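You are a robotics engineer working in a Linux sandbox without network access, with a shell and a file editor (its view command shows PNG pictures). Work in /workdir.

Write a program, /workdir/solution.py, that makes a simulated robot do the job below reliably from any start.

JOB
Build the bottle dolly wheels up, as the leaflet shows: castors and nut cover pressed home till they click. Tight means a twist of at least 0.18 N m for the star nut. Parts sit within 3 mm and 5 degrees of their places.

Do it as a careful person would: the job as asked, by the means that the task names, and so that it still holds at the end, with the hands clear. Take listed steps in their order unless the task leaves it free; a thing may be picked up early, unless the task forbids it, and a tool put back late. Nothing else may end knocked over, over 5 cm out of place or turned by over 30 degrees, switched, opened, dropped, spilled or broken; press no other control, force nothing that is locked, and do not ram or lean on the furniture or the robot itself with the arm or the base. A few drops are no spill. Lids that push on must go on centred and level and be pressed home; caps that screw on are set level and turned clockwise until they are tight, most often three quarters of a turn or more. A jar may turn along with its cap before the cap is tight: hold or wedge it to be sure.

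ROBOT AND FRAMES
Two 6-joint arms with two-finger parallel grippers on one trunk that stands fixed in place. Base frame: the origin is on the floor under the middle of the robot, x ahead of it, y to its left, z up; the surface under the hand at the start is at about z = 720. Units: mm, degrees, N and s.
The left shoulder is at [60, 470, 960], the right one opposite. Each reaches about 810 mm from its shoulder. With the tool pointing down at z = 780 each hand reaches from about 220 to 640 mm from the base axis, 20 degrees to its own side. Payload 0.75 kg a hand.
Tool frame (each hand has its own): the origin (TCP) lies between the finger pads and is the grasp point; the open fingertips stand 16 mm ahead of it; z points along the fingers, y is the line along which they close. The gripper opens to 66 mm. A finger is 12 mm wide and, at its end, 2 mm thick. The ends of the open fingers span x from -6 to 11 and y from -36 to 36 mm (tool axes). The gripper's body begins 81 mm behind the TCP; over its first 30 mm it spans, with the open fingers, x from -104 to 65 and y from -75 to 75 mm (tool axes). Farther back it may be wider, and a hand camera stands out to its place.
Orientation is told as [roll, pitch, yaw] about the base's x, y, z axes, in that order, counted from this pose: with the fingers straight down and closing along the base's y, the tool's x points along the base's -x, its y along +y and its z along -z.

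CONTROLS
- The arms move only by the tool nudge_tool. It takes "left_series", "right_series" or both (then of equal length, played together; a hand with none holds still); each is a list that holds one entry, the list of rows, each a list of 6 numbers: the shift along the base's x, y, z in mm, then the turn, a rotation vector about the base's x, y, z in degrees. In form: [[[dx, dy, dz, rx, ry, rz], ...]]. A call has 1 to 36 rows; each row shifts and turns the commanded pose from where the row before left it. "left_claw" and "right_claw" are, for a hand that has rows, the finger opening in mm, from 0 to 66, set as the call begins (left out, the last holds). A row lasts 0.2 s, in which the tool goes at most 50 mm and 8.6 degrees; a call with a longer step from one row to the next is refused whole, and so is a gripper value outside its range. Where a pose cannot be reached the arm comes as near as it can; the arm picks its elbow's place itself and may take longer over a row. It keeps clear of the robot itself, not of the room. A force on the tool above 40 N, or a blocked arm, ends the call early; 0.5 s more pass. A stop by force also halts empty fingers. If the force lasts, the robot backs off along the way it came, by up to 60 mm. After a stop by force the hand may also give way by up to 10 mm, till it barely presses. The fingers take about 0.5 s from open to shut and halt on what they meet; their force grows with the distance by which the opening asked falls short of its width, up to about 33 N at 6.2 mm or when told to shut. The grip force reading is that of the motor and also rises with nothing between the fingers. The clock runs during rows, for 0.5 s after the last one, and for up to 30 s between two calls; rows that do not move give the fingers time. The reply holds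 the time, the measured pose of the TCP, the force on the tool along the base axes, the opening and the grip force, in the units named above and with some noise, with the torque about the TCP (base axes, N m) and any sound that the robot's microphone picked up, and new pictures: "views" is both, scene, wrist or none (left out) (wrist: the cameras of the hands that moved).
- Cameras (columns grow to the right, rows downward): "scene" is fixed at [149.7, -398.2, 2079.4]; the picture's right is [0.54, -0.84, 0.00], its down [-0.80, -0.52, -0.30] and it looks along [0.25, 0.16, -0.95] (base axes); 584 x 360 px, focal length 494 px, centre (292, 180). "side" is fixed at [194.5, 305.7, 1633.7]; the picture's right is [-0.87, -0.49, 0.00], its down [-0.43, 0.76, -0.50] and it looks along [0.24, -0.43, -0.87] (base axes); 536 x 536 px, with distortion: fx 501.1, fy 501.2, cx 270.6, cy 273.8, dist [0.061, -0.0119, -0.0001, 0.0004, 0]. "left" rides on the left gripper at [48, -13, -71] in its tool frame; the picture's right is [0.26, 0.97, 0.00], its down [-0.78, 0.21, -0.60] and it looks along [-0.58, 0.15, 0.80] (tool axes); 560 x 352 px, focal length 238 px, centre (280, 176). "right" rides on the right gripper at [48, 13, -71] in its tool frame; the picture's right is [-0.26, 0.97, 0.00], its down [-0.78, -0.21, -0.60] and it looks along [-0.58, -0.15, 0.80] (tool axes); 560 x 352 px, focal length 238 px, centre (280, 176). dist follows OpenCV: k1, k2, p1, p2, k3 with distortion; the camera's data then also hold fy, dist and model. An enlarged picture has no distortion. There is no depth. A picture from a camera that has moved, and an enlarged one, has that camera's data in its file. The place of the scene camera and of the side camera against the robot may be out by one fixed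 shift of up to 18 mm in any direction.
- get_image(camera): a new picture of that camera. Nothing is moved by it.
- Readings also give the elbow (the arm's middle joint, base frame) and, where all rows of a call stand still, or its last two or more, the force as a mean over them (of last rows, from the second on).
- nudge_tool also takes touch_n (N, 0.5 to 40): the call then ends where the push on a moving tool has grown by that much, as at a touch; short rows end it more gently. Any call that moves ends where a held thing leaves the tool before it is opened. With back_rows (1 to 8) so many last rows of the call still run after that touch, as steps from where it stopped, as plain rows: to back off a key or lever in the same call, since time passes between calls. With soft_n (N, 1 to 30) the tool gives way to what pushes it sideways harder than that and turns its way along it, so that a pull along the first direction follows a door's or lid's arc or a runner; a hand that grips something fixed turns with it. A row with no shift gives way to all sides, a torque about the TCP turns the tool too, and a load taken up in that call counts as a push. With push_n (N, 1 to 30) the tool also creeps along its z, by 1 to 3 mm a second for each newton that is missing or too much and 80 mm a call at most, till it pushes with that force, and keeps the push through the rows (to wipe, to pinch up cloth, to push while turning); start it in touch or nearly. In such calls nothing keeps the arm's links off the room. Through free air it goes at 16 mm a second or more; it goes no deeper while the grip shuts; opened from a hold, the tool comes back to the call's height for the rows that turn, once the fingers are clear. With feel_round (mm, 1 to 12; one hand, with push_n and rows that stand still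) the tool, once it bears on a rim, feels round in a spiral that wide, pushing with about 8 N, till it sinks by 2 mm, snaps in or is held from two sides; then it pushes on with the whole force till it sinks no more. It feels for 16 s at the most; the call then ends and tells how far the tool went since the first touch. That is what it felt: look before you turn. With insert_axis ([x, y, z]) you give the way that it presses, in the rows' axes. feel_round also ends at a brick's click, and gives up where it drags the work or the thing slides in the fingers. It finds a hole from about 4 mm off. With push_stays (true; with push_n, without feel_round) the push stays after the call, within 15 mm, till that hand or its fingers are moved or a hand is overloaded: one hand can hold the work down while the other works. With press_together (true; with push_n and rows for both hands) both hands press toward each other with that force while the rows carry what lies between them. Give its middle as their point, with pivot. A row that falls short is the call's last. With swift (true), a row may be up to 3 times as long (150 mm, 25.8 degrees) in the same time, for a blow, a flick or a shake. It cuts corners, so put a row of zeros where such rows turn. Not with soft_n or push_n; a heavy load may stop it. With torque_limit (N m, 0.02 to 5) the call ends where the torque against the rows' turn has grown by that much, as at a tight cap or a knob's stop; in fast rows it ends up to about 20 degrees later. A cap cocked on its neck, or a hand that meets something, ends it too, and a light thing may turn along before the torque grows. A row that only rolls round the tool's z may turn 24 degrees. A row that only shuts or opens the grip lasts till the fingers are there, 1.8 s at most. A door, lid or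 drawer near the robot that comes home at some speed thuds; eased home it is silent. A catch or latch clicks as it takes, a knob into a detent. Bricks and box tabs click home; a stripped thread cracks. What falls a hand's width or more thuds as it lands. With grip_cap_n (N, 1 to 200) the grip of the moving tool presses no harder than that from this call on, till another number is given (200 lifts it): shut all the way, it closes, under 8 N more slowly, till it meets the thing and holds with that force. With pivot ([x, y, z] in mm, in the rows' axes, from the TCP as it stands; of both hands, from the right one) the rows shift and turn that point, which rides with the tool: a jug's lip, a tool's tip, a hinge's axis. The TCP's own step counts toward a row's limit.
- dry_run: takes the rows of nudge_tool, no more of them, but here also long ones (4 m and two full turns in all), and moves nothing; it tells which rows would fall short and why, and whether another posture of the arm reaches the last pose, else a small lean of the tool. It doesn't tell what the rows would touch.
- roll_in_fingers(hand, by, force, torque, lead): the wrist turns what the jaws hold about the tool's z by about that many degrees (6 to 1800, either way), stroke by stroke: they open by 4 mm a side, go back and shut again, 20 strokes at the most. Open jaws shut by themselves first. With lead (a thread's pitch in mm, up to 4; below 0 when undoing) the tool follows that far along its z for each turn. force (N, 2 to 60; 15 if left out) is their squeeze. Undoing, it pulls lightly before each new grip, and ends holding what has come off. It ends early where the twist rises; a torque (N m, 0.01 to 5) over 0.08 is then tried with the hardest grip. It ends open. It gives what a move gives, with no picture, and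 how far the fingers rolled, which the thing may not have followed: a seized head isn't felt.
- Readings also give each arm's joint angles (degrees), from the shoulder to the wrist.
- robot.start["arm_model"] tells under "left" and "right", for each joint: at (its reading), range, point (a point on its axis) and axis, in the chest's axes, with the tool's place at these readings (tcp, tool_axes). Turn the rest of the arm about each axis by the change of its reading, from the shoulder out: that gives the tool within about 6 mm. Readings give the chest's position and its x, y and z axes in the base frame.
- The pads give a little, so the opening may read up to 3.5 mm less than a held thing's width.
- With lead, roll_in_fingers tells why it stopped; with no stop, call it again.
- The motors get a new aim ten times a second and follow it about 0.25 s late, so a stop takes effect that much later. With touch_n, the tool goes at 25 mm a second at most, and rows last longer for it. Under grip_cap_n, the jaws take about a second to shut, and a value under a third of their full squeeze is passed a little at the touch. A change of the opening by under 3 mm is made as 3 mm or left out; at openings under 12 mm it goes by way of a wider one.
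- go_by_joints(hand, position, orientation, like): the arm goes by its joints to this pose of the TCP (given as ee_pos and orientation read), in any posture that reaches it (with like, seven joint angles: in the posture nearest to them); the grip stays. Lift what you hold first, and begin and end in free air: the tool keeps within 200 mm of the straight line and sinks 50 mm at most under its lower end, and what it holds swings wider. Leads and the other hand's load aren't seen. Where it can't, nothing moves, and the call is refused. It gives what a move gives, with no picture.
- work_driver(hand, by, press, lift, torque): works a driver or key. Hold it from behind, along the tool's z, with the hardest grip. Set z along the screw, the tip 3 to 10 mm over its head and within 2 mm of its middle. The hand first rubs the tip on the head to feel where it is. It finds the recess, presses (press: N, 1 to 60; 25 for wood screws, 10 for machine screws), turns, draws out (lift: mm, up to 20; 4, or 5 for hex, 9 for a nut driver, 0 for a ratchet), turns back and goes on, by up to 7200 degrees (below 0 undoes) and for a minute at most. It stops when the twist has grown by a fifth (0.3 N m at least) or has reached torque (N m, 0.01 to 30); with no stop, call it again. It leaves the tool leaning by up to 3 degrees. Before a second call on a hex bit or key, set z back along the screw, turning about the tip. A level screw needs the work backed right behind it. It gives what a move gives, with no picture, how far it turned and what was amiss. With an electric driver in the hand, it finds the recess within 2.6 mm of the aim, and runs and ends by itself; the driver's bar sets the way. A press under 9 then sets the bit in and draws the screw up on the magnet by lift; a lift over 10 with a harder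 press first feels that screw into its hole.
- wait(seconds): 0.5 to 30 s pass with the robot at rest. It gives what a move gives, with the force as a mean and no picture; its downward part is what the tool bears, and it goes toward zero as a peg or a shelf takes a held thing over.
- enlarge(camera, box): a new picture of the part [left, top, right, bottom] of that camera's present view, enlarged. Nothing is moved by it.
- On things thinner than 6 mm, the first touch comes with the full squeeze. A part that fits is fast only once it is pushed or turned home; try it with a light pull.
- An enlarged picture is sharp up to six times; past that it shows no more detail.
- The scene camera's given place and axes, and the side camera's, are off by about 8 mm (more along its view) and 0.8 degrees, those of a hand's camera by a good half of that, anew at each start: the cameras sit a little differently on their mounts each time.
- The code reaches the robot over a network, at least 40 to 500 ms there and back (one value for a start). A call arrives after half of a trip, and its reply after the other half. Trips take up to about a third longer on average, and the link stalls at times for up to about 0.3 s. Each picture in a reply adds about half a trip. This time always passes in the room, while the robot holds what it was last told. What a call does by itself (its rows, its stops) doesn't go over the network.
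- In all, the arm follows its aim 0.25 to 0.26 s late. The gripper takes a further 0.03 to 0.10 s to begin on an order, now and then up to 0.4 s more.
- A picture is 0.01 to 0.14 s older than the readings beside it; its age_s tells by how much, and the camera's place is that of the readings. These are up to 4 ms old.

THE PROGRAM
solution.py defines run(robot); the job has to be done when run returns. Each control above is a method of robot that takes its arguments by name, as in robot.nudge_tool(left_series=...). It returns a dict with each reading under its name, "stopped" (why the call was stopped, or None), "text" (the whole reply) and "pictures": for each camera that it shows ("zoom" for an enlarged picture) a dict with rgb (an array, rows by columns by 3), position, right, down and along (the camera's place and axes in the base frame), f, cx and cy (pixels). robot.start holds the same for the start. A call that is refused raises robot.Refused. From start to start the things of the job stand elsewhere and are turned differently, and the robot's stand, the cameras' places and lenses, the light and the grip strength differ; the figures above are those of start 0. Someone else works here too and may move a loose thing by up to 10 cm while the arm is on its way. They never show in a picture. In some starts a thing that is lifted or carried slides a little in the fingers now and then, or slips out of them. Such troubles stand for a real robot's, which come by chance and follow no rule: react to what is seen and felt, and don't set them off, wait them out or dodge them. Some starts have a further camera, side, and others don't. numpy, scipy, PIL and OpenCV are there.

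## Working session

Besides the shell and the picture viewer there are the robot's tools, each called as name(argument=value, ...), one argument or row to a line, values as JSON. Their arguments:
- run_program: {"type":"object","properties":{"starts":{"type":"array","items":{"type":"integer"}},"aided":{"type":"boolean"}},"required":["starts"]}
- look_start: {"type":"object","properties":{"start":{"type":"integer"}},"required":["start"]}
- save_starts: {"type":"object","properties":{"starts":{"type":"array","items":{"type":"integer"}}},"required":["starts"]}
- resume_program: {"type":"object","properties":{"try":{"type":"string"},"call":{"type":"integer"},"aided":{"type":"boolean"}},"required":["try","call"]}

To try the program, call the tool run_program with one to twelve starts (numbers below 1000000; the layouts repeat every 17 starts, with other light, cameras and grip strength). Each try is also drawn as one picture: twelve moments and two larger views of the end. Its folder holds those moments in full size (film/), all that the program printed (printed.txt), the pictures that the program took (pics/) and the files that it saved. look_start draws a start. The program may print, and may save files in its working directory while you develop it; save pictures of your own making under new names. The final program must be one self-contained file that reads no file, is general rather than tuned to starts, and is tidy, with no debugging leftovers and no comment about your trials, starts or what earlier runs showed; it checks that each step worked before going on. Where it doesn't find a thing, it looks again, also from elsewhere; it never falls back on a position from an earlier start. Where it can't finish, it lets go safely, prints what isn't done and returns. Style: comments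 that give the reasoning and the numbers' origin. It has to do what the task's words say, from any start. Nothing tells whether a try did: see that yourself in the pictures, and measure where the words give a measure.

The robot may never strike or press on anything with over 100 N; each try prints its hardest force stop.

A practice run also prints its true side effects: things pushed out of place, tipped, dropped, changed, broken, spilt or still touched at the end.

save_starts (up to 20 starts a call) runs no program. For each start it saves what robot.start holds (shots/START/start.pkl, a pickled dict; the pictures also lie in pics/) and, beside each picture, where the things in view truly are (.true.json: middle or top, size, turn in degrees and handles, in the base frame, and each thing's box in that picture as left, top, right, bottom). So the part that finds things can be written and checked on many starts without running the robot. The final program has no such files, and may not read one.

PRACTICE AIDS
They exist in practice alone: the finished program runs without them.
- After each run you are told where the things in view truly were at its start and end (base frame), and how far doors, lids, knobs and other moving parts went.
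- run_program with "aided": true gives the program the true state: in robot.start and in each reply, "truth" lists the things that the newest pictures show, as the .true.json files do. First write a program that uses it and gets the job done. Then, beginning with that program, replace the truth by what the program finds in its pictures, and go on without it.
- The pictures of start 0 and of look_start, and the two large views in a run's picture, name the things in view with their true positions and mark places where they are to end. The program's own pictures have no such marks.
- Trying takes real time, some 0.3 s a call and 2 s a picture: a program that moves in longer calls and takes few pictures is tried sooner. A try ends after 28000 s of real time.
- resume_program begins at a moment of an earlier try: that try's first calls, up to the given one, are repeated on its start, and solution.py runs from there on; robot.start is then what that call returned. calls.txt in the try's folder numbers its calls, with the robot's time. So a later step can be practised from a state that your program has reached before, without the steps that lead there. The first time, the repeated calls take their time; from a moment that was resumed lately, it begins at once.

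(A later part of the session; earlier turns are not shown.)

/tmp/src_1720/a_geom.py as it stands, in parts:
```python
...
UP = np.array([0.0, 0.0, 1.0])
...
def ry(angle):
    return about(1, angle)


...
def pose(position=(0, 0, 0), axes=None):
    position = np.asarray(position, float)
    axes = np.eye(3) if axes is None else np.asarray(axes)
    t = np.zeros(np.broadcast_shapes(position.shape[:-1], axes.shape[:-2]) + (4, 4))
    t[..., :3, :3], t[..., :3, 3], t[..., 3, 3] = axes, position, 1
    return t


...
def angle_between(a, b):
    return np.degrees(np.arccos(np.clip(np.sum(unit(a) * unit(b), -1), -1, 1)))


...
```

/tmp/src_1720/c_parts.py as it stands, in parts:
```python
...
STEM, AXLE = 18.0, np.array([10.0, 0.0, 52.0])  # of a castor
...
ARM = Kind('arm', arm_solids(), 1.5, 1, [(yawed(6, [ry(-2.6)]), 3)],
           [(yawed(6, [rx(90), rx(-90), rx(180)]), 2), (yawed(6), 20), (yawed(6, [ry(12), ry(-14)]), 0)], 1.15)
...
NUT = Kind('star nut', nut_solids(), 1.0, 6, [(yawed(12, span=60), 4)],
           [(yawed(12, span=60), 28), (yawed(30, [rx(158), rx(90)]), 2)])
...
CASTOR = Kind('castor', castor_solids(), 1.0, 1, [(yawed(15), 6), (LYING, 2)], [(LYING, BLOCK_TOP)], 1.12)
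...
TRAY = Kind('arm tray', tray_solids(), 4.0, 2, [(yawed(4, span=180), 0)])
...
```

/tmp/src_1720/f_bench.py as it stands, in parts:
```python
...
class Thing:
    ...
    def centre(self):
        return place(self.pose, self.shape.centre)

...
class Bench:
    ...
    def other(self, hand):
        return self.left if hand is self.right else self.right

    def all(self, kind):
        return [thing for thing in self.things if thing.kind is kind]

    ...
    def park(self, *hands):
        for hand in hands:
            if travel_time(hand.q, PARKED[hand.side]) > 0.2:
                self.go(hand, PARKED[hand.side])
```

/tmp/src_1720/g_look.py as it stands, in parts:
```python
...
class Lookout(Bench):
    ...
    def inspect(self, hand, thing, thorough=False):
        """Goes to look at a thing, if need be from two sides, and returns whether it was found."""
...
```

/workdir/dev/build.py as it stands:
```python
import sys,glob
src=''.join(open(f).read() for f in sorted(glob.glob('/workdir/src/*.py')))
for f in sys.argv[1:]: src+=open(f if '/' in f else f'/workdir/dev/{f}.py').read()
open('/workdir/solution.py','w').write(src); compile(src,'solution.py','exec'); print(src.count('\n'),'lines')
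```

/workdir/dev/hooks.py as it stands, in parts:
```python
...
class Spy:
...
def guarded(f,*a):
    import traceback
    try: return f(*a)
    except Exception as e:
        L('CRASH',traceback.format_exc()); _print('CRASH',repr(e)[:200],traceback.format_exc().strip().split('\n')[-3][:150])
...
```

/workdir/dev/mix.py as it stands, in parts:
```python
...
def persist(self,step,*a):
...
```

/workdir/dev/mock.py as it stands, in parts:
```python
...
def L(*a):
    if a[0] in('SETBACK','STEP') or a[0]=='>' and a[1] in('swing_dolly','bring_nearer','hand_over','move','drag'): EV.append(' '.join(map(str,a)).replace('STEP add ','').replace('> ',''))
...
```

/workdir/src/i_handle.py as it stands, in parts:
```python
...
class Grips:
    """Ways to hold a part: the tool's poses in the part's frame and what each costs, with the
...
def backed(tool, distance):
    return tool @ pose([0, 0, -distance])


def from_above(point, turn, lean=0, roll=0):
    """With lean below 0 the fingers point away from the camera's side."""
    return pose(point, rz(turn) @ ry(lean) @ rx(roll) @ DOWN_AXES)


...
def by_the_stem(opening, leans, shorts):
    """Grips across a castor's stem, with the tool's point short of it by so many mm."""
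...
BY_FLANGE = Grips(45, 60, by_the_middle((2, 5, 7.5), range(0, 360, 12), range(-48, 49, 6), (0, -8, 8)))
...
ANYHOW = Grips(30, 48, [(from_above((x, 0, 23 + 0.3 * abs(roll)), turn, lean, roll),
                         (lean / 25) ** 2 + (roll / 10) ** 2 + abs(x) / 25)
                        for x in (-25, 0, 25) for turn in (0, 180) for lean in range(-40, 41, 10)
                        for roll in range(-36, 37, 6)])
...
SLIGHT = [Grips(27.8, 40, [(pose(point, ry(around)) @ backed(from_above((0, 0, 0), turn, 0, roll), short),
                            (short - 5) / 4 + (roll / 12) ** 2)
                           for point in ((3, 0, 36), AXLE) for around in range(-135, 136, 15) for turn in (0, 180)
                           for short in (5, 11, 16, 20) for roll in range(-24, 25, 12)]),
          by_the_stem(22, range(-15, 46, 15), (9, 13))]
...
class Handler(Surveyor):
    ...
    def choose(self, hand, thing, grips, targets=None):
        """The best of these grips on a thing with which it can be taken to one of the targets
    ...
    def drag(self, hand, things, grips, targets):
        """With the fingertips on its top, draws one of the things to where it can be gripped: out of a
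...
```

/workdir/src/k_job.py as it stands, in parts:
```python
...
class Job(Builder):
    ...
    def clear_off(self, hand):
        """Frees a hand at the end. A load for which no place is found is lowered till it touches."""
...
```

```bash
cd /workdir && cat > dev/x_gen.py <<'E'

def _gen(robot):
    b=Job(robot); b.persist(b.calibrate,b.right); b.persist(b.take_stock)
    def attempt(tag,f,*a):
        try: f(*a); L('RESULT',tag,'ok')
        except Setback as e:
            L('RESULT',tag,'FAIL',e)
            for h in(b.left,b.right): b.clear_off(h)
    def dr(hand,t,grips,targets):
        b.park(b.other(hand)); b.inspect(hand,t); c=t.centre; b.drag(hand,[t],grips,targets); e=t.centre; b.inspect(hand,t); L('RESULT moved',t.kind.name,c.round(),(e-c).round(1),(t.centre-c).round(1),'tilt %.0f'%t.tilt)
    ears=Grips(27.8,40,[(pose(point,ry(around))@backed(from_above((0,0,0),turn,0,roll),short),abs(abs(roll)-12)/6+(20-short)/2) for point in((3,0,36),AXLE) for around in range(-135,136,15) for turn in(0,180) for short in(16,20) for roll in range(-24,25,12)])
    stem=by_the_stem(22,(45,),(13,))
    SLIGHT.extend([ears,stem])
    for c in [c for c in b.all(CASTOR) if c.tilt>30][:3]:
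        b.inspect(b.right,c)
        for name,g in(('ears',ears),('stem',stem)):
            rests=b.rests(b.right,c,g); ch=b.choose(b.right,c,g,rests)
            if ch:
                L('RESULT try',name,c.centre.round(),'cost %.1f'%ch[0],'tilt of tool %.0f'%angle_between((c.pose@ch[1])[:3,2],-UP))
                attempt(name,b.move,b.right,[c],g,rests); L('RESULT seen',b.inspect(b.right,c,True),c.centre.round()); break
    nut=b.all(NUT)[0]
    attempt('nut',dr,b.right,nut,BY_FLANGE,None)
    if nut.centre[0]<250 or b.all(TRAY)[0].centre[0]>520:
        b.persist(b.calibrate,b.left); b.persist(b.search,ARM,5,[(*b.all(TRAY)[0].centre[:2],140)])
        arms=sorted(b.all(ARM),key=lambda a:a.centre[0]); arm=arms[0] if nut.centre[0]<250 else arms[-1]
        attempt('arm',dr,b.left,arm,ANYHOW,None)
    b.clear_off(b.right); b.clear_off(b.left)
def run(robot): guarded(_gen,Spy(robot))
E
python3 dev/build.py hooks dev/x_gen.py
```

```text
2767 lines
```

run_program(
  starts=[12,29,17,9,3,6,11,1],
)

```text
start 12: the program ran to its end; ended at 245 s after 141 calls; force stops 0; side effects: none; picture: runs/064_start12/film.png
truly, at the start (base frame, mm): dolly hub middle [290.0, -71.0, 745.0], turned -131.0 degrees; dolly arm middle [229.0, 232.0, 736.0], turned -106.0 degrees; dolly arm middle [282.0, 217.0, 736.0], turned -106.0 degrees; dolly arm middle [336.0, 201.0, 736.0], turned -106.0 degrees; dolly arm middle [390.0, 185.0, 736.0], turned -106.0 degrees; dolly arm middle [444.0, 170.0, 736.0], turned -106.0 degrees; clamp plate middle [234.0, -345.0, 731.0], turned -3.0 degrees; star nut middle [195.0, -455.0, 734.0], turned -90.0 degrees; nut cover middle [271.0, -430.0, 729.0], turned -60.0 degrees; castor middle [343.0, -333.0, 755.0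], turned 0.0 degrees; castor middle [477.0, -456.0, 737.0], turned 157.0 degrees; castor middle [343.0, -457.0, 755.0], turned 0.0 degrees; castor middle [451.0, -307.0, 745.0], turned -50.0 degrees; castor middle [413.0, -426.0, 755.0], turned 0.0 degrees; fifth castor wheel middle [420.0, -426.0, 778.0], turned to -0.0 degrees (shut 0.0, open 360.0); third castor wheel middle [350.0, -457.0, 778.0], turned to -0.0 degrees (shut 0.0, open 360.0)
truly, at the end (base frame, mm): dolly hub middle [290.0, -71.0, 745.0], turned -131.0 degrees; dolly arm middle [229.0, 243.0, 736.0], turned -106.0 degrees; dolly arm middle [282.0, 217.0, 736.0], turned -106.0 degrees; dolly arm middle [336.0, 201.0, 736.0], turned -106.0 degrees; dolly arm middle [390.0, 185.0, 736.0], turned -106.0 degrees; dolly arm middle [444.0, 170.0, 736.0], turned -106.0 degrees; clamp plate middle [234.0, -344.0, 731.0], turned -2.0 degrees; star nut middle [195.0, -455.0, 734.0], turned -90.0 degrees; nut cover middle [270.0, -433.0, 729.0], turned -59.0 degrees; castor middle [343.0, -333.0, 755.0], turned 0.0 degrees; castor middle [477.0, -455.0, 734.0], turned 155.0 degrees; castor middle [342.0, -457.0, 755.0], turned 0.0 degrees; castor middle [244.0, -391.0, 742.0], turned -19.0 degrees; castor middle [413.0, -426.0, 755.0], turned 0.0 degrees; third castor wheel middle [350.0, -457.0, 778.0], turned to 0.0 degrees (shut 0.0, open 360.0); loose right pink cabinet door middle [592.0, 627.0, 855.0], turned 132.0 degrees
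truly, parts that move: fifth castor wheel turns from 0 (shut) to 360 (open) degrees: -0 at the start, -0 to -0 on the way, 0 at the end; third castor wheel turns from 0 (shut) to 360 (open) degrees: -0 at the start, -0 to -0 on the way, 0 at the end; first castor wheel turns from 0 (shut) to 360 (open) degrees: -0 at the start, -0 to 0.1 on the way, 0.1 at the end; fourth castor wheel turns from 0 (shut) to 360 (open) degrees: -5.3 at the start, -13.3 to -4.8 on the way, -13.2 at the end; second castor wheel turns from 0 (shut) to 360 (open) degrees: -11.8 at the start, -11.8 to -11.8 on the way, -11.8 at the end

start 29: the program ran to its end; ended at 318 s after 164 calls; force stops 0; side effects: none; picture: runs/064_start29/film.png
truly, at the start (base frame, mm): dolly hub middle [290.0, -71.0, 745.0], turned -131.0 degrees; dolly arm middle [229.0, 232.0, 736.0], turned -106.0 degrees; dolly arm middle [282.0, 217.0, 736.0], turned -106.0 degrees; dolly arm middle [336.0, 201.0, 736.0], turned -106.0 degrees; dolly arm middle [390.0, 185.0, 736.0], turned -106.0 degrees; dolly arm middle [444.0, 170.0, 736.0], turned -106.0 degrees; clamp plate middle [234.0, -345.0, 731.0], turned -3.0 degrees; star nut middle [195.0, -455.0, 734.0], turned -90.0 degrees; nut cover middle [271.0, -430.0, 729.0], turned -60.0 degrees; castor middle [343.0, -333.0, 755.0], turned 0.0 degrees; castor middle [477.0, -456.0, 737.0], turned 157.0 degrees; castor middle [343.0, -457.0, 755.0], turned 0.0 degrees; castor middle [451.0, -307.0, 745.0], turned -50.0 degrees; castor middle [413.0, -426.0, 755.0], turned 0.0 degrees; first castor wheel middle [350.0, -333.0, 778.0], turned to -0.0 degrees (shut 0.0, open 360.0); third castor wheel middle [350.0, -457.0,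 778.0], turned to -0.0 degrees (shut 0.0, open 360.0)
truly, at the end (base frame, mm): dolly hub middle [290.0, -71.0, 745.0], turned -131.0 degrees; dolly arm middle [229.0, 244.0, 736.0], turned -105.0 degrees; dolly arm middle [282.0, 217.0, 736.0], turned -106.0 degrees; dolly arm middle [336.0, 201.0, 736.0], turned -106.0 degrees; dolly arm middle [390.0, 185.0, 736.0], turned -106.0 degrees; dolly arm middle [444.0, 170.0, 736.0], turned -106.0 degrees; clamp plate middle [235.0, -345.0, 731.0], turned -3.0 degrees; star nut middle [196.0, -455.0, 734.0], turned -90.0 degrees; nut cover middle [271.0, -431.0, 729.0], turned -61.0 degrees; castor middle [344.0, -333.0, 755.0], turned 0.0 degrees; castor middle [177.0, -339.0, 741.0], turned -161.0 degrees; castor middle [343.0, -457.0, 755.0], turned 0.0 degrees; castor middle [248.0, -389.0, 742.0], turned -20.0 degrees; castor middle [413.0, -426.0, 755.0], turned 0.0 degrees; third castor wheel middle [351.0, -457.0, 778.0], turned to 0.0 degrees (shut 0.0, open 360.0); loose right pink cabinet door middle [592.0, 627.0, 855.0], turned 132.0 degrees
truly, parts that move: first castor wheel turns from 0 (shut) to 360 (open) degrees: -0 at the start, -0 to -0 on the way, 0 at the end; third castor wheel turns from 0 (shut) to 360 (open) degrees: -0 at the start, -0 to -0 on the way, 0 at the end; fifth castor wheel turns from 0 (shut) to 360 (open) degrees: -0 at the start, -0 to -0 on the way, -0 at the end; fourth castor wheel turns from 0 (shut) to 360 (open) degrees: -5.3 at the start, -14.2 to -1.7 on the way, -14.2 at the end; second castor wheel turns from 0 (shut) to 360 (open) degrees: -12.9 at the start, -14.9 to -2 on the way, -2 at the end

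start 17: the program ran to its end; ended at 143 s after 78 calls; force stops 0; side effects: none; picture: runs/064_start17/film.png
truly, at the start (base frame, mm): dolly hub middle [528.0, -112.0, 745.0], turned -108.0 degrees; dolly arm middle [408.0, 231.0, 736.0], turned -97.0 degrees; dolly arm middle [464.0, 225.0, 736.0], turned -97.0 degrees; dolly arm middle [520.0, 218.0, 736.0], turned -97.0 degrees; dolly arm middle [575.0, 212.0, 736.0], turned -97.0 degrees; dolly arm middle [631.0, 205.0, 736.0], turned -97.0 degrees; clamp plate middle [430.0, -355.0, 731.0], turned -90.0 degrees; star nut middle [395.0, -455.0, 734.0], turned -90.0 degrees; nut cover middle [465.0, -455.0, 729.0], turned -90.0 degrees; castor middle [543.0, -333.0, 755.0], turned 0.0 degrees; castor middle [530.0, -545.0, 734.0], turned -107.0 degrees; castor middle [543.0, -457.0, 755.0], turned 0.0 degrees; castor middle [693.0, -314.0, 734.0], turned -131.0 degrees; castor middle [640.0, -463.0, 755.0], turned 155.0 degrees; first castor wheel middle [550.0, -333.0, 778.0], turned to -0.0 degrees (shut 0.0, open 360.0); dolly arm tray middle [520.0, 220.0, 726.0], turned -97.0 degrees
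truly, at the end (base frame, mm): dolly hub middle [528.0, -112.0, 745.0], turned -108.0 degrees; dolly arm middle [408.0, 231.0, 736.0], turned -97.0 degrees; dolly arm middle [464.0, 225.0, 736.0], turned -97.0 degrees; dolly arm middle [520.0, 218.0, 736.0], turned -97.0 degrees; dolly arm middle [575.0, 212.0, 736.0], turned -97.0 degrees; dolly arm middle [631.0, 205.0, 736.0], turned -97.0 degrees; clamp plate middle [430.0, -355.0, 731.0], turned -90.0 degrees; star nut middle [400.0, -456.0, 734.0], turned -90.0 degrees; nut cover middle [465.0, -455.0, 729.0], turned -90.0 degrees; castor middle [543.0, -333.0, 755.0], turned 0.0 degrees; castor middle [530.0, -545.0, 734.0], turned -107.0 degrees; castor middle [543.0, -457.0, 755.0], turned 0.0 degrees; castor middle [707.0, -288.0, 734.0], turned -163.0 degrees; castor middle [640.0, -463.0, 755.0], turned 155.0 degrees; second castor wheel middle [507.0, -546.0, 734.0], turned to 0.0 degrees (shut 0.0, open 360.0)
truly, parts that move: first castor wheel turns from 0 (shut) to 360 (open) degrees: -0 at the start, -0 to -0 on the way, -0 at the end; third castor wheel turns from 0 (shut) to 360 (open) degrees: 0 at the start, 0 to 0 on the way, -0 at the end; second castor wheel turns from 0 (shut) to 360 (open) degrees: 0 at the start, 0 to 0 on the way, 0 at the end; fourth castor wheel turns from 0 (shut) to 360 (open) degrees: -18.9 at the start, -18.9 to -18.9 on the way, -18.9 at the end

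start 9: the program ran to its end; ended at 186 s after 111 calls; force stops 0; side effects: none; picture: runs/064_start9/film.png
truly, at the start (base frame, mm): dolly hub middle [562.0, -89.0, 745.0], turned -49.0 degrees; dolly arm middle [428.0, 228.0, 736.0], turned -84.0 degrees; dolly arm middle [484.0, 234.0, 736.0], turned -84.0 degrees; dolly arm middle [540.0, 239.0, 736.0], turned -84.0 degrees; dolly arm middle [595.0, 245.0, 736.0], turned -84.0 degrees; dolly arm middle [651.0, 250.0, 736.0], turned -84.0 degrees; clamp plate middle [430.0, -319.0, 731.0], turned -95.0 degrees; star nut middle [383.0, -429.0, 734.0], turned -16.0 degrees; nut cover middle [457.0, -437.0, 729.0], turned 34.0 degrees; castor middle [544.0, -307.0, 755.0], turned -5.0 degrees; castor middle [539.0, -369.0, 755.0], turned -5.0 degrees; castor middle [534.0, -430.0, 755.0], turned -5.0 degrees; castor middle [660.0, -312.0, 747.0], turned 178.0 degrees; castor middle [606.0, -406.0, 755.0], turned -5.0 degrees; second castor wheel middle [546.0, -369.0, 778.0], turned to 0.0 degrees (shut 0.0, open 360.0); third castor wheel middle [541.0, -431.0, 778.0], turned to 0.0 degrees (shut 0.0, open 360.0)
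truly, at the end (base frame, mm): dolly hub middle [562.0, -89.0, 745.0], turned -49.0 degrees; dolly arm middle [428.0, 228.0, 736.0], turned -84.0 degrees; dolly arm middle [484.0, 234.0, 736.0], turned -84.0 degrees; dolly arm middle [539.0, 239.0, 736.0], turned -84.0 degrees; dolly arm middle [595.0, 245.0, 736.0], turned -84.0 degrees; dolly arm middle [648.0, 254.0, 736.0], turned -84.0 degrees; clamp plate middle [430.0, -319.0, 731.0], turned -95.0 degrees; star nut middle [394.0, -423.0, 734.0], turned -17.0 degrees; nut cover middle [457.0, -437.0, 729.0], turned 34.0 degrees; castor middle [545.0, -307.0, 755.0], turned -5.0 degrees; castor middle [539.0, -369.0, 755.0], turned -5.0 degrees; castor middle [534.0, -430.0, 755.0], turned -5.0 degrees; castor middle [660.0, -312.0, 747.0], turned 178.0 degrees; castor middle [606.0, -406.0, 755.0], turned -5.0 degrees; cabinet top panel middle [434.0, -865.0, 740.0], turned -94.0 degrees; third castor wheel middle [541.0, -431.0, 778.0], turned to -0.0 degrees (shut 0.0, open 360.0)
truly, parts that move: second castor wheel turns from 0 (shut) to 360 (open) degrees: 0 at the start, 0 to 0 on the way, 0 at the end; third castor wheel turns from 0 (shut) to 360 (open) degrees: 0 at the start, 0 to 0 on the way, -0 at the end; first castor wheel turns from 0 (shut) to 360 (open) degrees: -0 at the start, -0 to -0 on the way, 0 at the end; fourth castor wheel turns from 0 (shut) to 360 (open) degrees: -7 at the start, -7 to -7 on the way, -7 at the end

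start 3: the program ran to its end; ended at 146 s after 99 calls; force stops 0; side effects: none; picture: runs/064_start3/film.png
truly, at the start (base frame, mm): dolly hub middle [405.0, -58.0, 745.0], turned 77.0 degrees; dolly arm middle [285.0, 234.0, 736.0], turned -86.0 degrees; dolly arm middle [341.0, 238.0, 736.0], turned -86.0 degrees; dolly arm middle [397.0, 242.0, 736.0], turned -86.0 degrees; dolly arm middle [452.0, 247.0, 736.0], turned -86.0 degrees; dolly arm middle [508.0, 251.0, 736.0], turned -86.0 degrees; clamp plate middle [309.0, -308.0, 731.0], turned -8.0 degrees; star nut middle [295.0, -405.0, 734.0], turned -90.0 degrees; nut cover middle [365.0, -405.0, 729.0], turned -90.0 degrees; castor middle [394.0, -324.0, 738.0], turned -34.0 degrees; castor middle [593.0, -304.0, 735.0], turned 114.0 degrees; castor middle [328.0, -495.0, 734.0], turned 141.0 degrees; castor middle [563.0, -226.0, 736.0], turned 137.0 degrees; castor middle [541.0, -418.0, 755.0], turned 154.0 degrees; first castor wheel middle [387.0, -347.0, 738.0], turned to 0.0 degrees (shut 0.0, open 360.0); castor tray middle [405.0, -345.0, 732.0], turned -90.0 degrees
truly, at the end (base frame, mm): dolly hub middle [405.0, -58.0, 745.0], turned 77.0 degrees; dolly arm middle [285.0, 234.0, 736.0], turned -86.0 degrees; dolly arm middle [341.0, 238.0, 736.0], turned -86.0 degrees; dolly arm middle [397.0, 242.0, 736.0], turned -86.0 degrees; dolly arm middle [452.0, 247.0, 736.0], turned -86.0 degrees; dolly arm middle [508.0, 251.0, 736.0], turned -86.0 degrees; clamp plate middle [310.0, -307.0, 731.0], turned -8.0 degrees; star nut middle [295.0, -404.0, 734.0], turned -90.0 degrees; nut cover middle [365.0, -404.0, 729.0], turned -90.0 degrees; castor middle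 [394.0, -324.0, 738.0], turned -34.0 degrees; castor middle [310.0, -341.0, 743.0], turned -177.0 degrees; castor middle [328.0, -495.0, 734.0], turned 141.0 degrees; castor middle [563.0, -226.0, 736.0], turned 137.0 degrees; castor middle [541.0, -418.0, 755.0], turned 154.0 degrees; third castor wheel middle [308.0, -507.0, 734.0], turned to -4.2 degrees (shut 0.0, open 360.0); cabinet top panel middle [334.0, -865.0, 740.0], turned -94.0 degrees
truly, parts that move: first castor wheel turns from 0 (shut) to 360 (open) degrees: 0 at the start, 0 to 0 on the way, 0 at the end; third castor wheel turns from 0 (shut) to 360 (open) degrees: -4.2 at the start, -4.2 to -4.2 on the way, -4.2 at the end; fourth castor wheel turns from 0 (shut) to 360 (open) degrees: 3.1 at the start, 3.1 to 3.1 on the way, 3.1 at the end; second castor wheel turns from 0 (shut) to 360 (open) degrees: 23.4 at the start, 19.5 to 23.4 on the way, 19.5 at the end; fifth castor wheel turns from 0 (shut) to 360 (open) degrees: -0.4 at the start, -0.4 to -0.4 on the way, -0.4 at the end

start 6: the program ran to its end; ended at 210 s after 131 calls; force stops 0; side effects: none; picture: runs/064_start6/film.png
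truly, at the start (base frame, mm): dolly hub middle [393.0, -65.0, 745.0], turned 80.0 degrees; dolly arm middle [250.0, 179.0, 736.0], turned -76.0 degrees; dolly arm middle [304.0, 193.0, 736.0], turned -76.0 degrees; dolly arm middle [359.0, 207.0, 736.0], turned -76.0 degrees; dolly arm middle [413.0, 220.0, 736.0], turned -76.0 degrees; dolly arm middle [467.0, 234.0, 736.0], turned -76.0 degrees; clamp plate middle [277.0, -301.0, 731.0], turned -48.0 degrees; star nut middle [238.0, -412.0, 734.0], turned -90.0 degrees; nut cover middle [308.0, -412.0, 729.0], turned -90.0 degrees; castor middle [385.0, -290.0, 755.0], turned 0.0 degrees; castor middle [385.0, -352.0, 755.0], turned 0.0 degrees; castor middle [519.0, -270.0, 741.0], turned 50.0 degrees; castor middle [521.0, -376.0, 738.0], turned -36.0 degrees; castor middle [455.0, -383.0, 755.0], turned 0.0 degrees; second castor wheel middle [393.0, -352.0, 778.0], turned to -0.0 degrees (shut 0.0, open 360.0); first castor wheel middle [393.0, -290.0, 778.0], turned to 0.0 degrees (shut 0.0, open 360.0)
truly, at the end (base frame, mm): dolly hub middle [393.0, -65.0, 745.0], turned 80.0 degrees; dolly arm middle [252.0, 170.0, 736.0], turned -75.0 degrees; dolly arm middle [306.0, 185.0, 736.0], turned -75.0 degrees; dolly arm middle [360.0, 199.0, 736.0], turned -75.0 degrees; dolly arm middle [414.0, 214.0, 736.0], turned -75.0 degrees; dolly arm middle [468.0, 228.0, 736.0], turned -75.0 degrees; clamp plate middle [277.0, -301.0, 731.0], turned -48.0 degrees; star nut middle [237.0, -412.0, 734.0], turned -90.0 degrees; nut cover middle [307.0, -412.0, 729.0], turned -90.0 degrees; castor middle [385.0, -290.0, 755.0], turned 0.0 degrees; castor middle [385.0, -352.0, 755.0], turned 0.0 degrees; castor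 middle [290.0, -349.0, 742.0], turned -19.0 degrees; castor middle [521.0, -376.0, 738.0], turned -35.0 degrees; castor middle [455.0, -383.0, 755.0], turned 0.0 degrees; cabinet top panel middle [284.0, -865.0, 740.0], turned -94.0 degrees; second castor wheel middle [392.0, -352.0, 778.0], turned to 0.0 degrees (shut 0.0, open 360.0)
truly, parts that move: second castor wheel turns from 0 (shut) to 360 (open) degrees: -0 at the start, -0 to -0 on the way, 0 at the end; first castor wheel turns from 0 (shut) to 360 (open) degrees: 0 at the start, 0 to 0 on the way, -0 at the end; third castor wheel turns from 0 (shut) to 360 (open) degrees: -18.3 at the start, -18.3 to -12.5 on the way, -15 at the end; fourth castor wheel turns from 0 (shut) to 360 (open) degrees: -37.6 at the start, -37.6 to -37.6 on the way, -37.6 at the end; fifth castor wheel turns from 0 (shut) to 360 (open) degrees: 0 at the start, 0 to 0 on the way, 0 at the end

start 11: the program ran to its end; ended at 143 s after 90 calls; force stops 0; side effects: none; picture: runs/064_start11/film.png
truly, at the start (base frame, mm): dolly hub middle [529.0, 5.0, 745.0], turned -128.0 degrees; dolly arm middle [400.0, 242.0, 736.0], turned -91.0 degrees; dolly arm middle [456.0, 241.0, 736.0], turned -91.0 degrees; dolly arm middle [512.0, 240.0, 736.0], turned -91.0 degrees; dolly arm middle [568.0, 239.0, 736.0], turned -91.0 degrees; dolly arm middle [624.0, 239.0, 736.0], turned -91.0 degrees; clamp plate middle [397.0, -300.0, 731.0], turned -90.0 degrees; star nut middle [363.0, -401.0, 734.0], turned -90.0 degrees; nut cover middle [433.0, -400.0, 729.0], turned -90.0 degrees; castor middle [509.0, -277.0, 755.0], turned 0.0 degrees; castor middle [510.0, -339.0, 755.0], turned 0.0 degrees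; castor middle [510.0, -401.0, 755.0], turned 0.0 degrees; castor middle [580.0, -308.0, 755.0], turned 0.0 degrees; castor middle [638.0, -365.0, 739.0], turned 18.0 degrees; second castor wheel middle [517.0, -339.0, 778.0], turned to 0.0 degrees (shut 0.0, open 360.0); third castor wheel middle [518.0, -401.0, 778.0], turned to -0.0 degrees (shut 0.0, open 360.0)
truly, at the end (base frame, mm): dolly hub middle [529.0, 5.0, 745.0], turned -128.0 degrees; dolly arm middle [400.0, 242.0, 736.0], turned -91.0 degrees; dolly arm middle [456.0, 241.0, 736.0], turned -91.0 degrees; dolly arm middle [512.0, 240.0, 736.0], turned -91.0 degrees; dolly arm middle [568.0, 239.0, 736.0], turned -91.0 degrees; dolly arm middle [624.0, 239.0, 736.0], turned -91.0 degrees; clamp plate middle [399.0, -293.0, 731.0], turned -90.0 degrees; star nut middle [366.0, -389.0, 734.0], turned -91.0 degrees; nut cover middle [431.0, -400.0, 729.0], turned -90.0 degrees; castor middle [508.0, -277.0, 755.0], turned 0.0 degrees; castor middle [509.0, -339.0, 755.0], turned 0.0 degrees; castor middle [509.0, -401.0, 755.0], turned 0.0 degrees; castor middle [578.0, -308.0, 755.0], turned 0.0 degrees; castor middle [399.0, -352.0, 742.0], turned 97.0 degrees; cabinet top panel middle [434.0, -865.0, 740.0], turned -94.0 degrees; third castor wheel middle [516.0, -401.0, 778.0], turned to -0.0 degrees (shut 0.0, open 360.0)
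truly, parts that move: second castor wheel turns from 0 (shut) to 360 (open) degrees: 0 at the start, 0 to 0 on the way, 0 at the end; third castor wheel turns from 0 (shut) to 360 (open) degrees: -0 at the start, -0 to -0 on the way, -0 at the end; first castor wheel turns from 0 (shut) to 360 (open) degrees: 0 at the start, 0 to 0 on the way, 0 at the end; fourth castor wheel turns from 0 (shut) to 360 (open) degrees: 0 at the start, 0 to 0 on the way, -0 at the end; fifth castor wheel turns from 0 (shut) to 360 (open) degrees: -9.7 at the start, -10.3 to 14.9 on the way, 8.2 at the end

start 1: the program ran to its end; ended at 166 s after 98 calls; force stops 0; side effects: none; picture: runs/064_start1/film.png
truly, at the start (base frame, mm): dolly hub middle [400.0, -39.0, 745.0], turned 170.0 degrees; dolly arm middle [264.0, 284.0, 736.0], turned -105.0 degrees; dolly arm middle [318.0, 270.0, 736.0], turned -105.0 degrees; dolly arm middle [372.0, 255.0, 736.0], turned -105.0 degrees; dolly arm middle [426.0, 240.0, 736.0], turned -105.0 degrees; dolly arm middle [480.0, 226.0, 736.0], turned -105.0 degrees; clamp plate middle [254.0, -341.0, 731.0], turned -93.0 degrees; star nut middle [248.0, -438.0, 734.0], turned -86.0 degrees; nut cover middle [318.0, -434.0, 729.0], turned -86.0 degrees; castor middle [524.0, -253.0, 736.0], turned 48.0 degrees; castor middle [392.0, -369.0, 755.0], turned 4.0 degrees; castor middle [396.0, -431.0, 755.0], turned 4.0 degrees; castor middle [343.0, -324.0, 738.0], turned -170.0 degrees; castor middle [464.0, -395.0, 755.0], turned 4.0 degrees; fifth castor wheel middle [471.0, -395.0, 778.0], turned to -0.0 degrees (shut 0.0, open 360.0); second castor wheel middle [399.0, -368.0, 778.0], turned to -0.0 degrees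 (shut 0.0, open 360.0)
truly, at the end (base frame, mm): dolly hub middle [400.0, -39.0, 745.0], turned 170.0 degrees; dolly arm middle [264.0, 284.0, 736.0], turned -105.0 degrees; dolly arm middle [318.0, 270.0, 736.0], turned -105.0 degrees; dolly arm middle [372.0, 255.0, 736.0], turned -105.0 degrees; dolly arm middle [426.0, 240.0, 736.0], turned -105.0 degrees; dolly arm middle [480.0, 226.0, 736.0], turned -105.0 degrees; clamp plate middle [254.0, -341.0, 731.0], turned -93.0 degrees; star nut middle [248.0, -438.0, 734.0], turned -86.0 degrees; nut cover middle [318.0, -434.0, 729.0], turned -87.0 degrees; castor middle [297.0, -420.0, 742.0], turned 151.0 degrees; castor middle [392.0, -369.0, 755.0], turned 4.0 degrees; castor middle [396.0, -431.0, 755.0], turned 4.0 degrees; castor middle [343.0, -324.0, 738.0], turned -170.0 degrees; castor middle [464.0, -395.0, 755.0], turned 4.0 degrees; first castor wheel middle [305.0, -438.0, 755.0], turned to 6.6 degrees (shut 0.0, open 360.0); third castor wheel middle [403.0, -430.0, 778.0], turned to 0.0 degrees (shut 0.0, open 360.0)
truly, parts that move: fifth castor wheel turns from 0 (shut) to 360 (open) degrees: -0 at the start, -0 to -0 on the way, -0 at the end; second castor wheel turns from 0 (shut) to 360 (open) degrees: -0 at the start, -0 to -0 on the way, 0 at the end; third castor wheel turns from 0 (shut) to 360 (open) degrees: -0 at the start, -0 to -0 on the way, 0 at the end; first castor wheel turns from 0 (shut) to 360 (open) degrees: 2.8 at the start, 0 to 7.7 on the way, 6.6 at the end; fourth castor wheel turns from 0 (shut) to 360 (open) degrees: 0 at the start, 0 to 0 on the way, -0 at the end
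```

```bash
cd /workdir; grep RESULT runs/064_*/dev.log | cut -c1-220; wc -l src/*.py; cat dev/x_gen.py
```

```text
runs/064_start1/dev.log:[60 99] RESULT try ears [ 533. -247.  742.] cost 0.4 tilt of tool 18
runs/064_start1/dev.log:[76 126] RESULT ears ok
runs/064_start1/dev.log:[79 128] RESULT seen True [ 302. -423.  751.]
runs/064_start1/dev.log:[97 162] RESULT moved star nut [ 251. -438.  735.] [17.2  2.5  0.4] [0.1 0.6 0.9] tilt 1
runs/064_start1/dev.log:[97 162] RESULT nut ok
runs/064_start11/dev.log:[52 71] RESULT try ears [ 643. -376.  736.] cost 0.6 tilt of tool 24
runs/064_start11/dev.log:[70 101] RESULT ears ok
runs/064_start11/dev.log:[73 103] RESULT seen True [ 397. -350.  742.]
runs/064_start11/dev.log:[89 140] RESULT moved star nut [ 358. -407.  736.] [ 5.7 14.1 -0.6] [ 4.9 11.5 -0.5] tilt 1
runs/064_start11/dev.log:[89 140] RESULT nut ok
runs/064_start12/dev.log:[54 89] RESULT try ears [ 455. -308.  748.] cost 0.5 tilt of tool 21
runs/064_start12/dev.log:[71 121] RESULT ears ok
runs/064_start12/dev.log:[74 123] RESULT seen True [ 256. -390.  743.]
runs/064_start12/dev.log:[92 157] RESULT moved star nut [ 201. -450.  738.] [20.8  1.6  0.8] [-0.1  0.1  0.2] tilt 0
runs/064_start12/dev.log:[92 157] RESULT nut ok
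runs/064_start12/dev.log:[140 241] RESULT moved arm [236. 239. 737.] [ 0.4 13.4  0.1] [ 0.2 10.1 -0.4] tilt 2
runs/064_start12/dev.log:[140 241] RESULT arm ok
runs/064_start17/dev.log:[77 139] RESULT moved star nut [ 398. -460.  736.] [11.9 -6.  -0.6] [ 5.7 -1.4 -0.1] tilt 1
runs/064_start17/dev.log:[77 139] RESULT nut ok
runs/064_start29/dev.log:[56 104] RESULT try ears [ 456. -311.  747.] cost 0.4 tilt of tool 21
runs/064_start29/dev.log:[72 136] RESULT ears ok
runs/064_start29/dev.log:[75 138] RESULT seen True [ 261. -389.  743.]
runs/064_start29/dev.log:[78 143] RESULT try stem [ 481. -442.  741.] cost 9.9 tilt of tool 40
runs/064_start29/dev.log:[94 180] RESULT stem ok
runs/064_start29/dev.log:[100 191] RESULT seen True [ 179. -343.  749.]
runs/064_start29/dev.log:[115 220] RESULT moved star nut [ 202. -452.  738.] [21.   1.2 -0. ] [ 0.1 -0.  -0.5] tilt 1
runs/064_start29/dev.log:[115 220] RESULT nut ok
runs/064_start29/dev.log:[163 313] RESULT moved arm [239. 237. 736.] [ 1.1 11.1 -0.3] [ 0.1 11.5 -0.7] tilt 1
runs/064_start29/dev.log:[163 313] RESULT arm ok
runs/064_start3/dev.log:[56 78] RESULT try ears [ 586. -299.  742.] cost 0.3 tilt of tool 17
runs/064_start3/dev.log:[74 104] RESULT ears ok
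runs/064_start3/dev.log:[77 106] RESULT seen True [ 299. -341.  751.]
runs/064_start3/dev.log:[98 143] RESULT moved star nut [ 290. -404.  737.] [15.4  0.5 -0.1] [0.2 0.1 0.2] tilt 1
runs/064_start3/dev.log:[98 143] RESULT nut ok
runs/064_start6/dev.log:[47 72] RESULT try ears [ 522. -268.  737.] cost 0.3 tilt of tool 10
runs/064_start6/dev.log:[64 100] RESULT ears ok
runs/064_start6/dev.log:[67 102] RESULT seen True [ 293. -354.  741.]
runs/064_start6/dev.log:[84 135] RESULT moved star nut [ 233. -412.  737.] [18.3  1.5  0. ] [-0.1  0.3  0.3] tilt 1
runs/064_start6/dev.log:[84 135] RESULT nut ok
runs/064_start6/dev.log:[130 206] RESULT moved arm [249. 179. 735.] [  2.5 -11.3  -0.3] [ 1.6 -9.2  0.1] tilt 3
runs/064_start6/dev.log:[130 206] RESULT arm ok
runs/064_start9/dev.log:[63 106] RESULT moved star nut [ 375. -431.  736.] [10.7  5.8  0.1] [10.1  6.1  0. ] tilt 1
runs/064_start9/dev.log:[63 106] RESULT nut ok
runs/064_start9/dev.log:[110 181] RESULT moved arm [645. 249. 737.] [-3.4  3.6  0.2] [-2.8  3.8  1.2] tilt 3
runs/064_start9/dev.log:[110 181] RESULT arm ok
   132 src/a_geom.py
   141 src/b_shape.py
   145 src/c_parts.py
   296 src/d_vision.py
   291 src/e_hand.py
   123 src/f_bench.py
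   256 src/g_look.py
   118 src/h_calibrate.py
   370 src/i_handle.py
   250 src/j_dolly.py
   467 src/k_job.py
  2589 total

def _gen(robot):
    b=Job(robot); b.persist(b.calibrate,b.right); b.persist(b.take_stock)
    def attempt(tag,f,*a):
        try: f(*a); L('RESULT',tag,'ok')
        except Setback as e:
            L('RESULT',tag,'FAIL',e)
            for h in(b.left,b.right): b.clear_off(h)
    def dr(hand,t,grips,targets):
        b.park(b.other(hand)); b.inspect(hand,t); c=t.centre; b.drag(hand,[t],grips,targets); e=t.centre; b.inspect(hand,t); L('RESULT moved',t.kind.name,c.round(),(e-c).round(1),(t.centre-c).round(1),'tilt %.0f'%t.tilt)
    ears=Grips(27.8,40,[(pose(point,ry(around))@backed(from_above((0,0,0),turn,0,roll),short),abs(abs(roll)-12)/6+(20-short)/2) for point in((3,0,36),AXLE) for around in range(-135,136,15) for turn in(0,180) for short in(16,20) for roll in range(-24,25,12)])
    stem=by_the_stem(22,(45,),(13,))
    SLIGHT.extend([ears,stem])
    for c in [c for c in b.all(CASTOR) if c.tilt>30][:3]:
        b.inspect(b.right,c)
        for name,g in(('ears',ears),('stem',stem)):
            rests=b.rests(b.right,c,g); ch=b.choose(b.right,c,g,rests)
            if ch:
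                L('RESULT try',name,c.centre.round(),'cost %.1f'%ch[0],'tilt of tool %.0f'%angle_between((c.pose@ch[1])[:3,2],-UP))
                attempt(name,b.move,b.right,[c],g,rests); L('RESULT seen',b.inspect(b.right,c,True),c.centre.round()); break
    nut=b.all(NUT)[0]
    attempt('nut',dr,b.right,nut,BY_FLANGE,None)
    if nut.centre[0]<250 or b.all(TRAY)[0].centre[0]>520:
        b.persist(b.calibrate,b.left); b.persist(b.search,ARM,5,[(*b.all(TRAY)[0].centre[:2],140)])
        arms=sorted(b.all(ARM),key=lambda a:a.centre[0]); arm=arms[0] if nut.centre[0]<250 else arms[-1]
        attempt('arm',dr,b.left,arm,ANYHOW,None)
    b.clear_off(b.right); b.clear_off(b.left)
def run(robot): guarded(_gen,Spy(robot))
```

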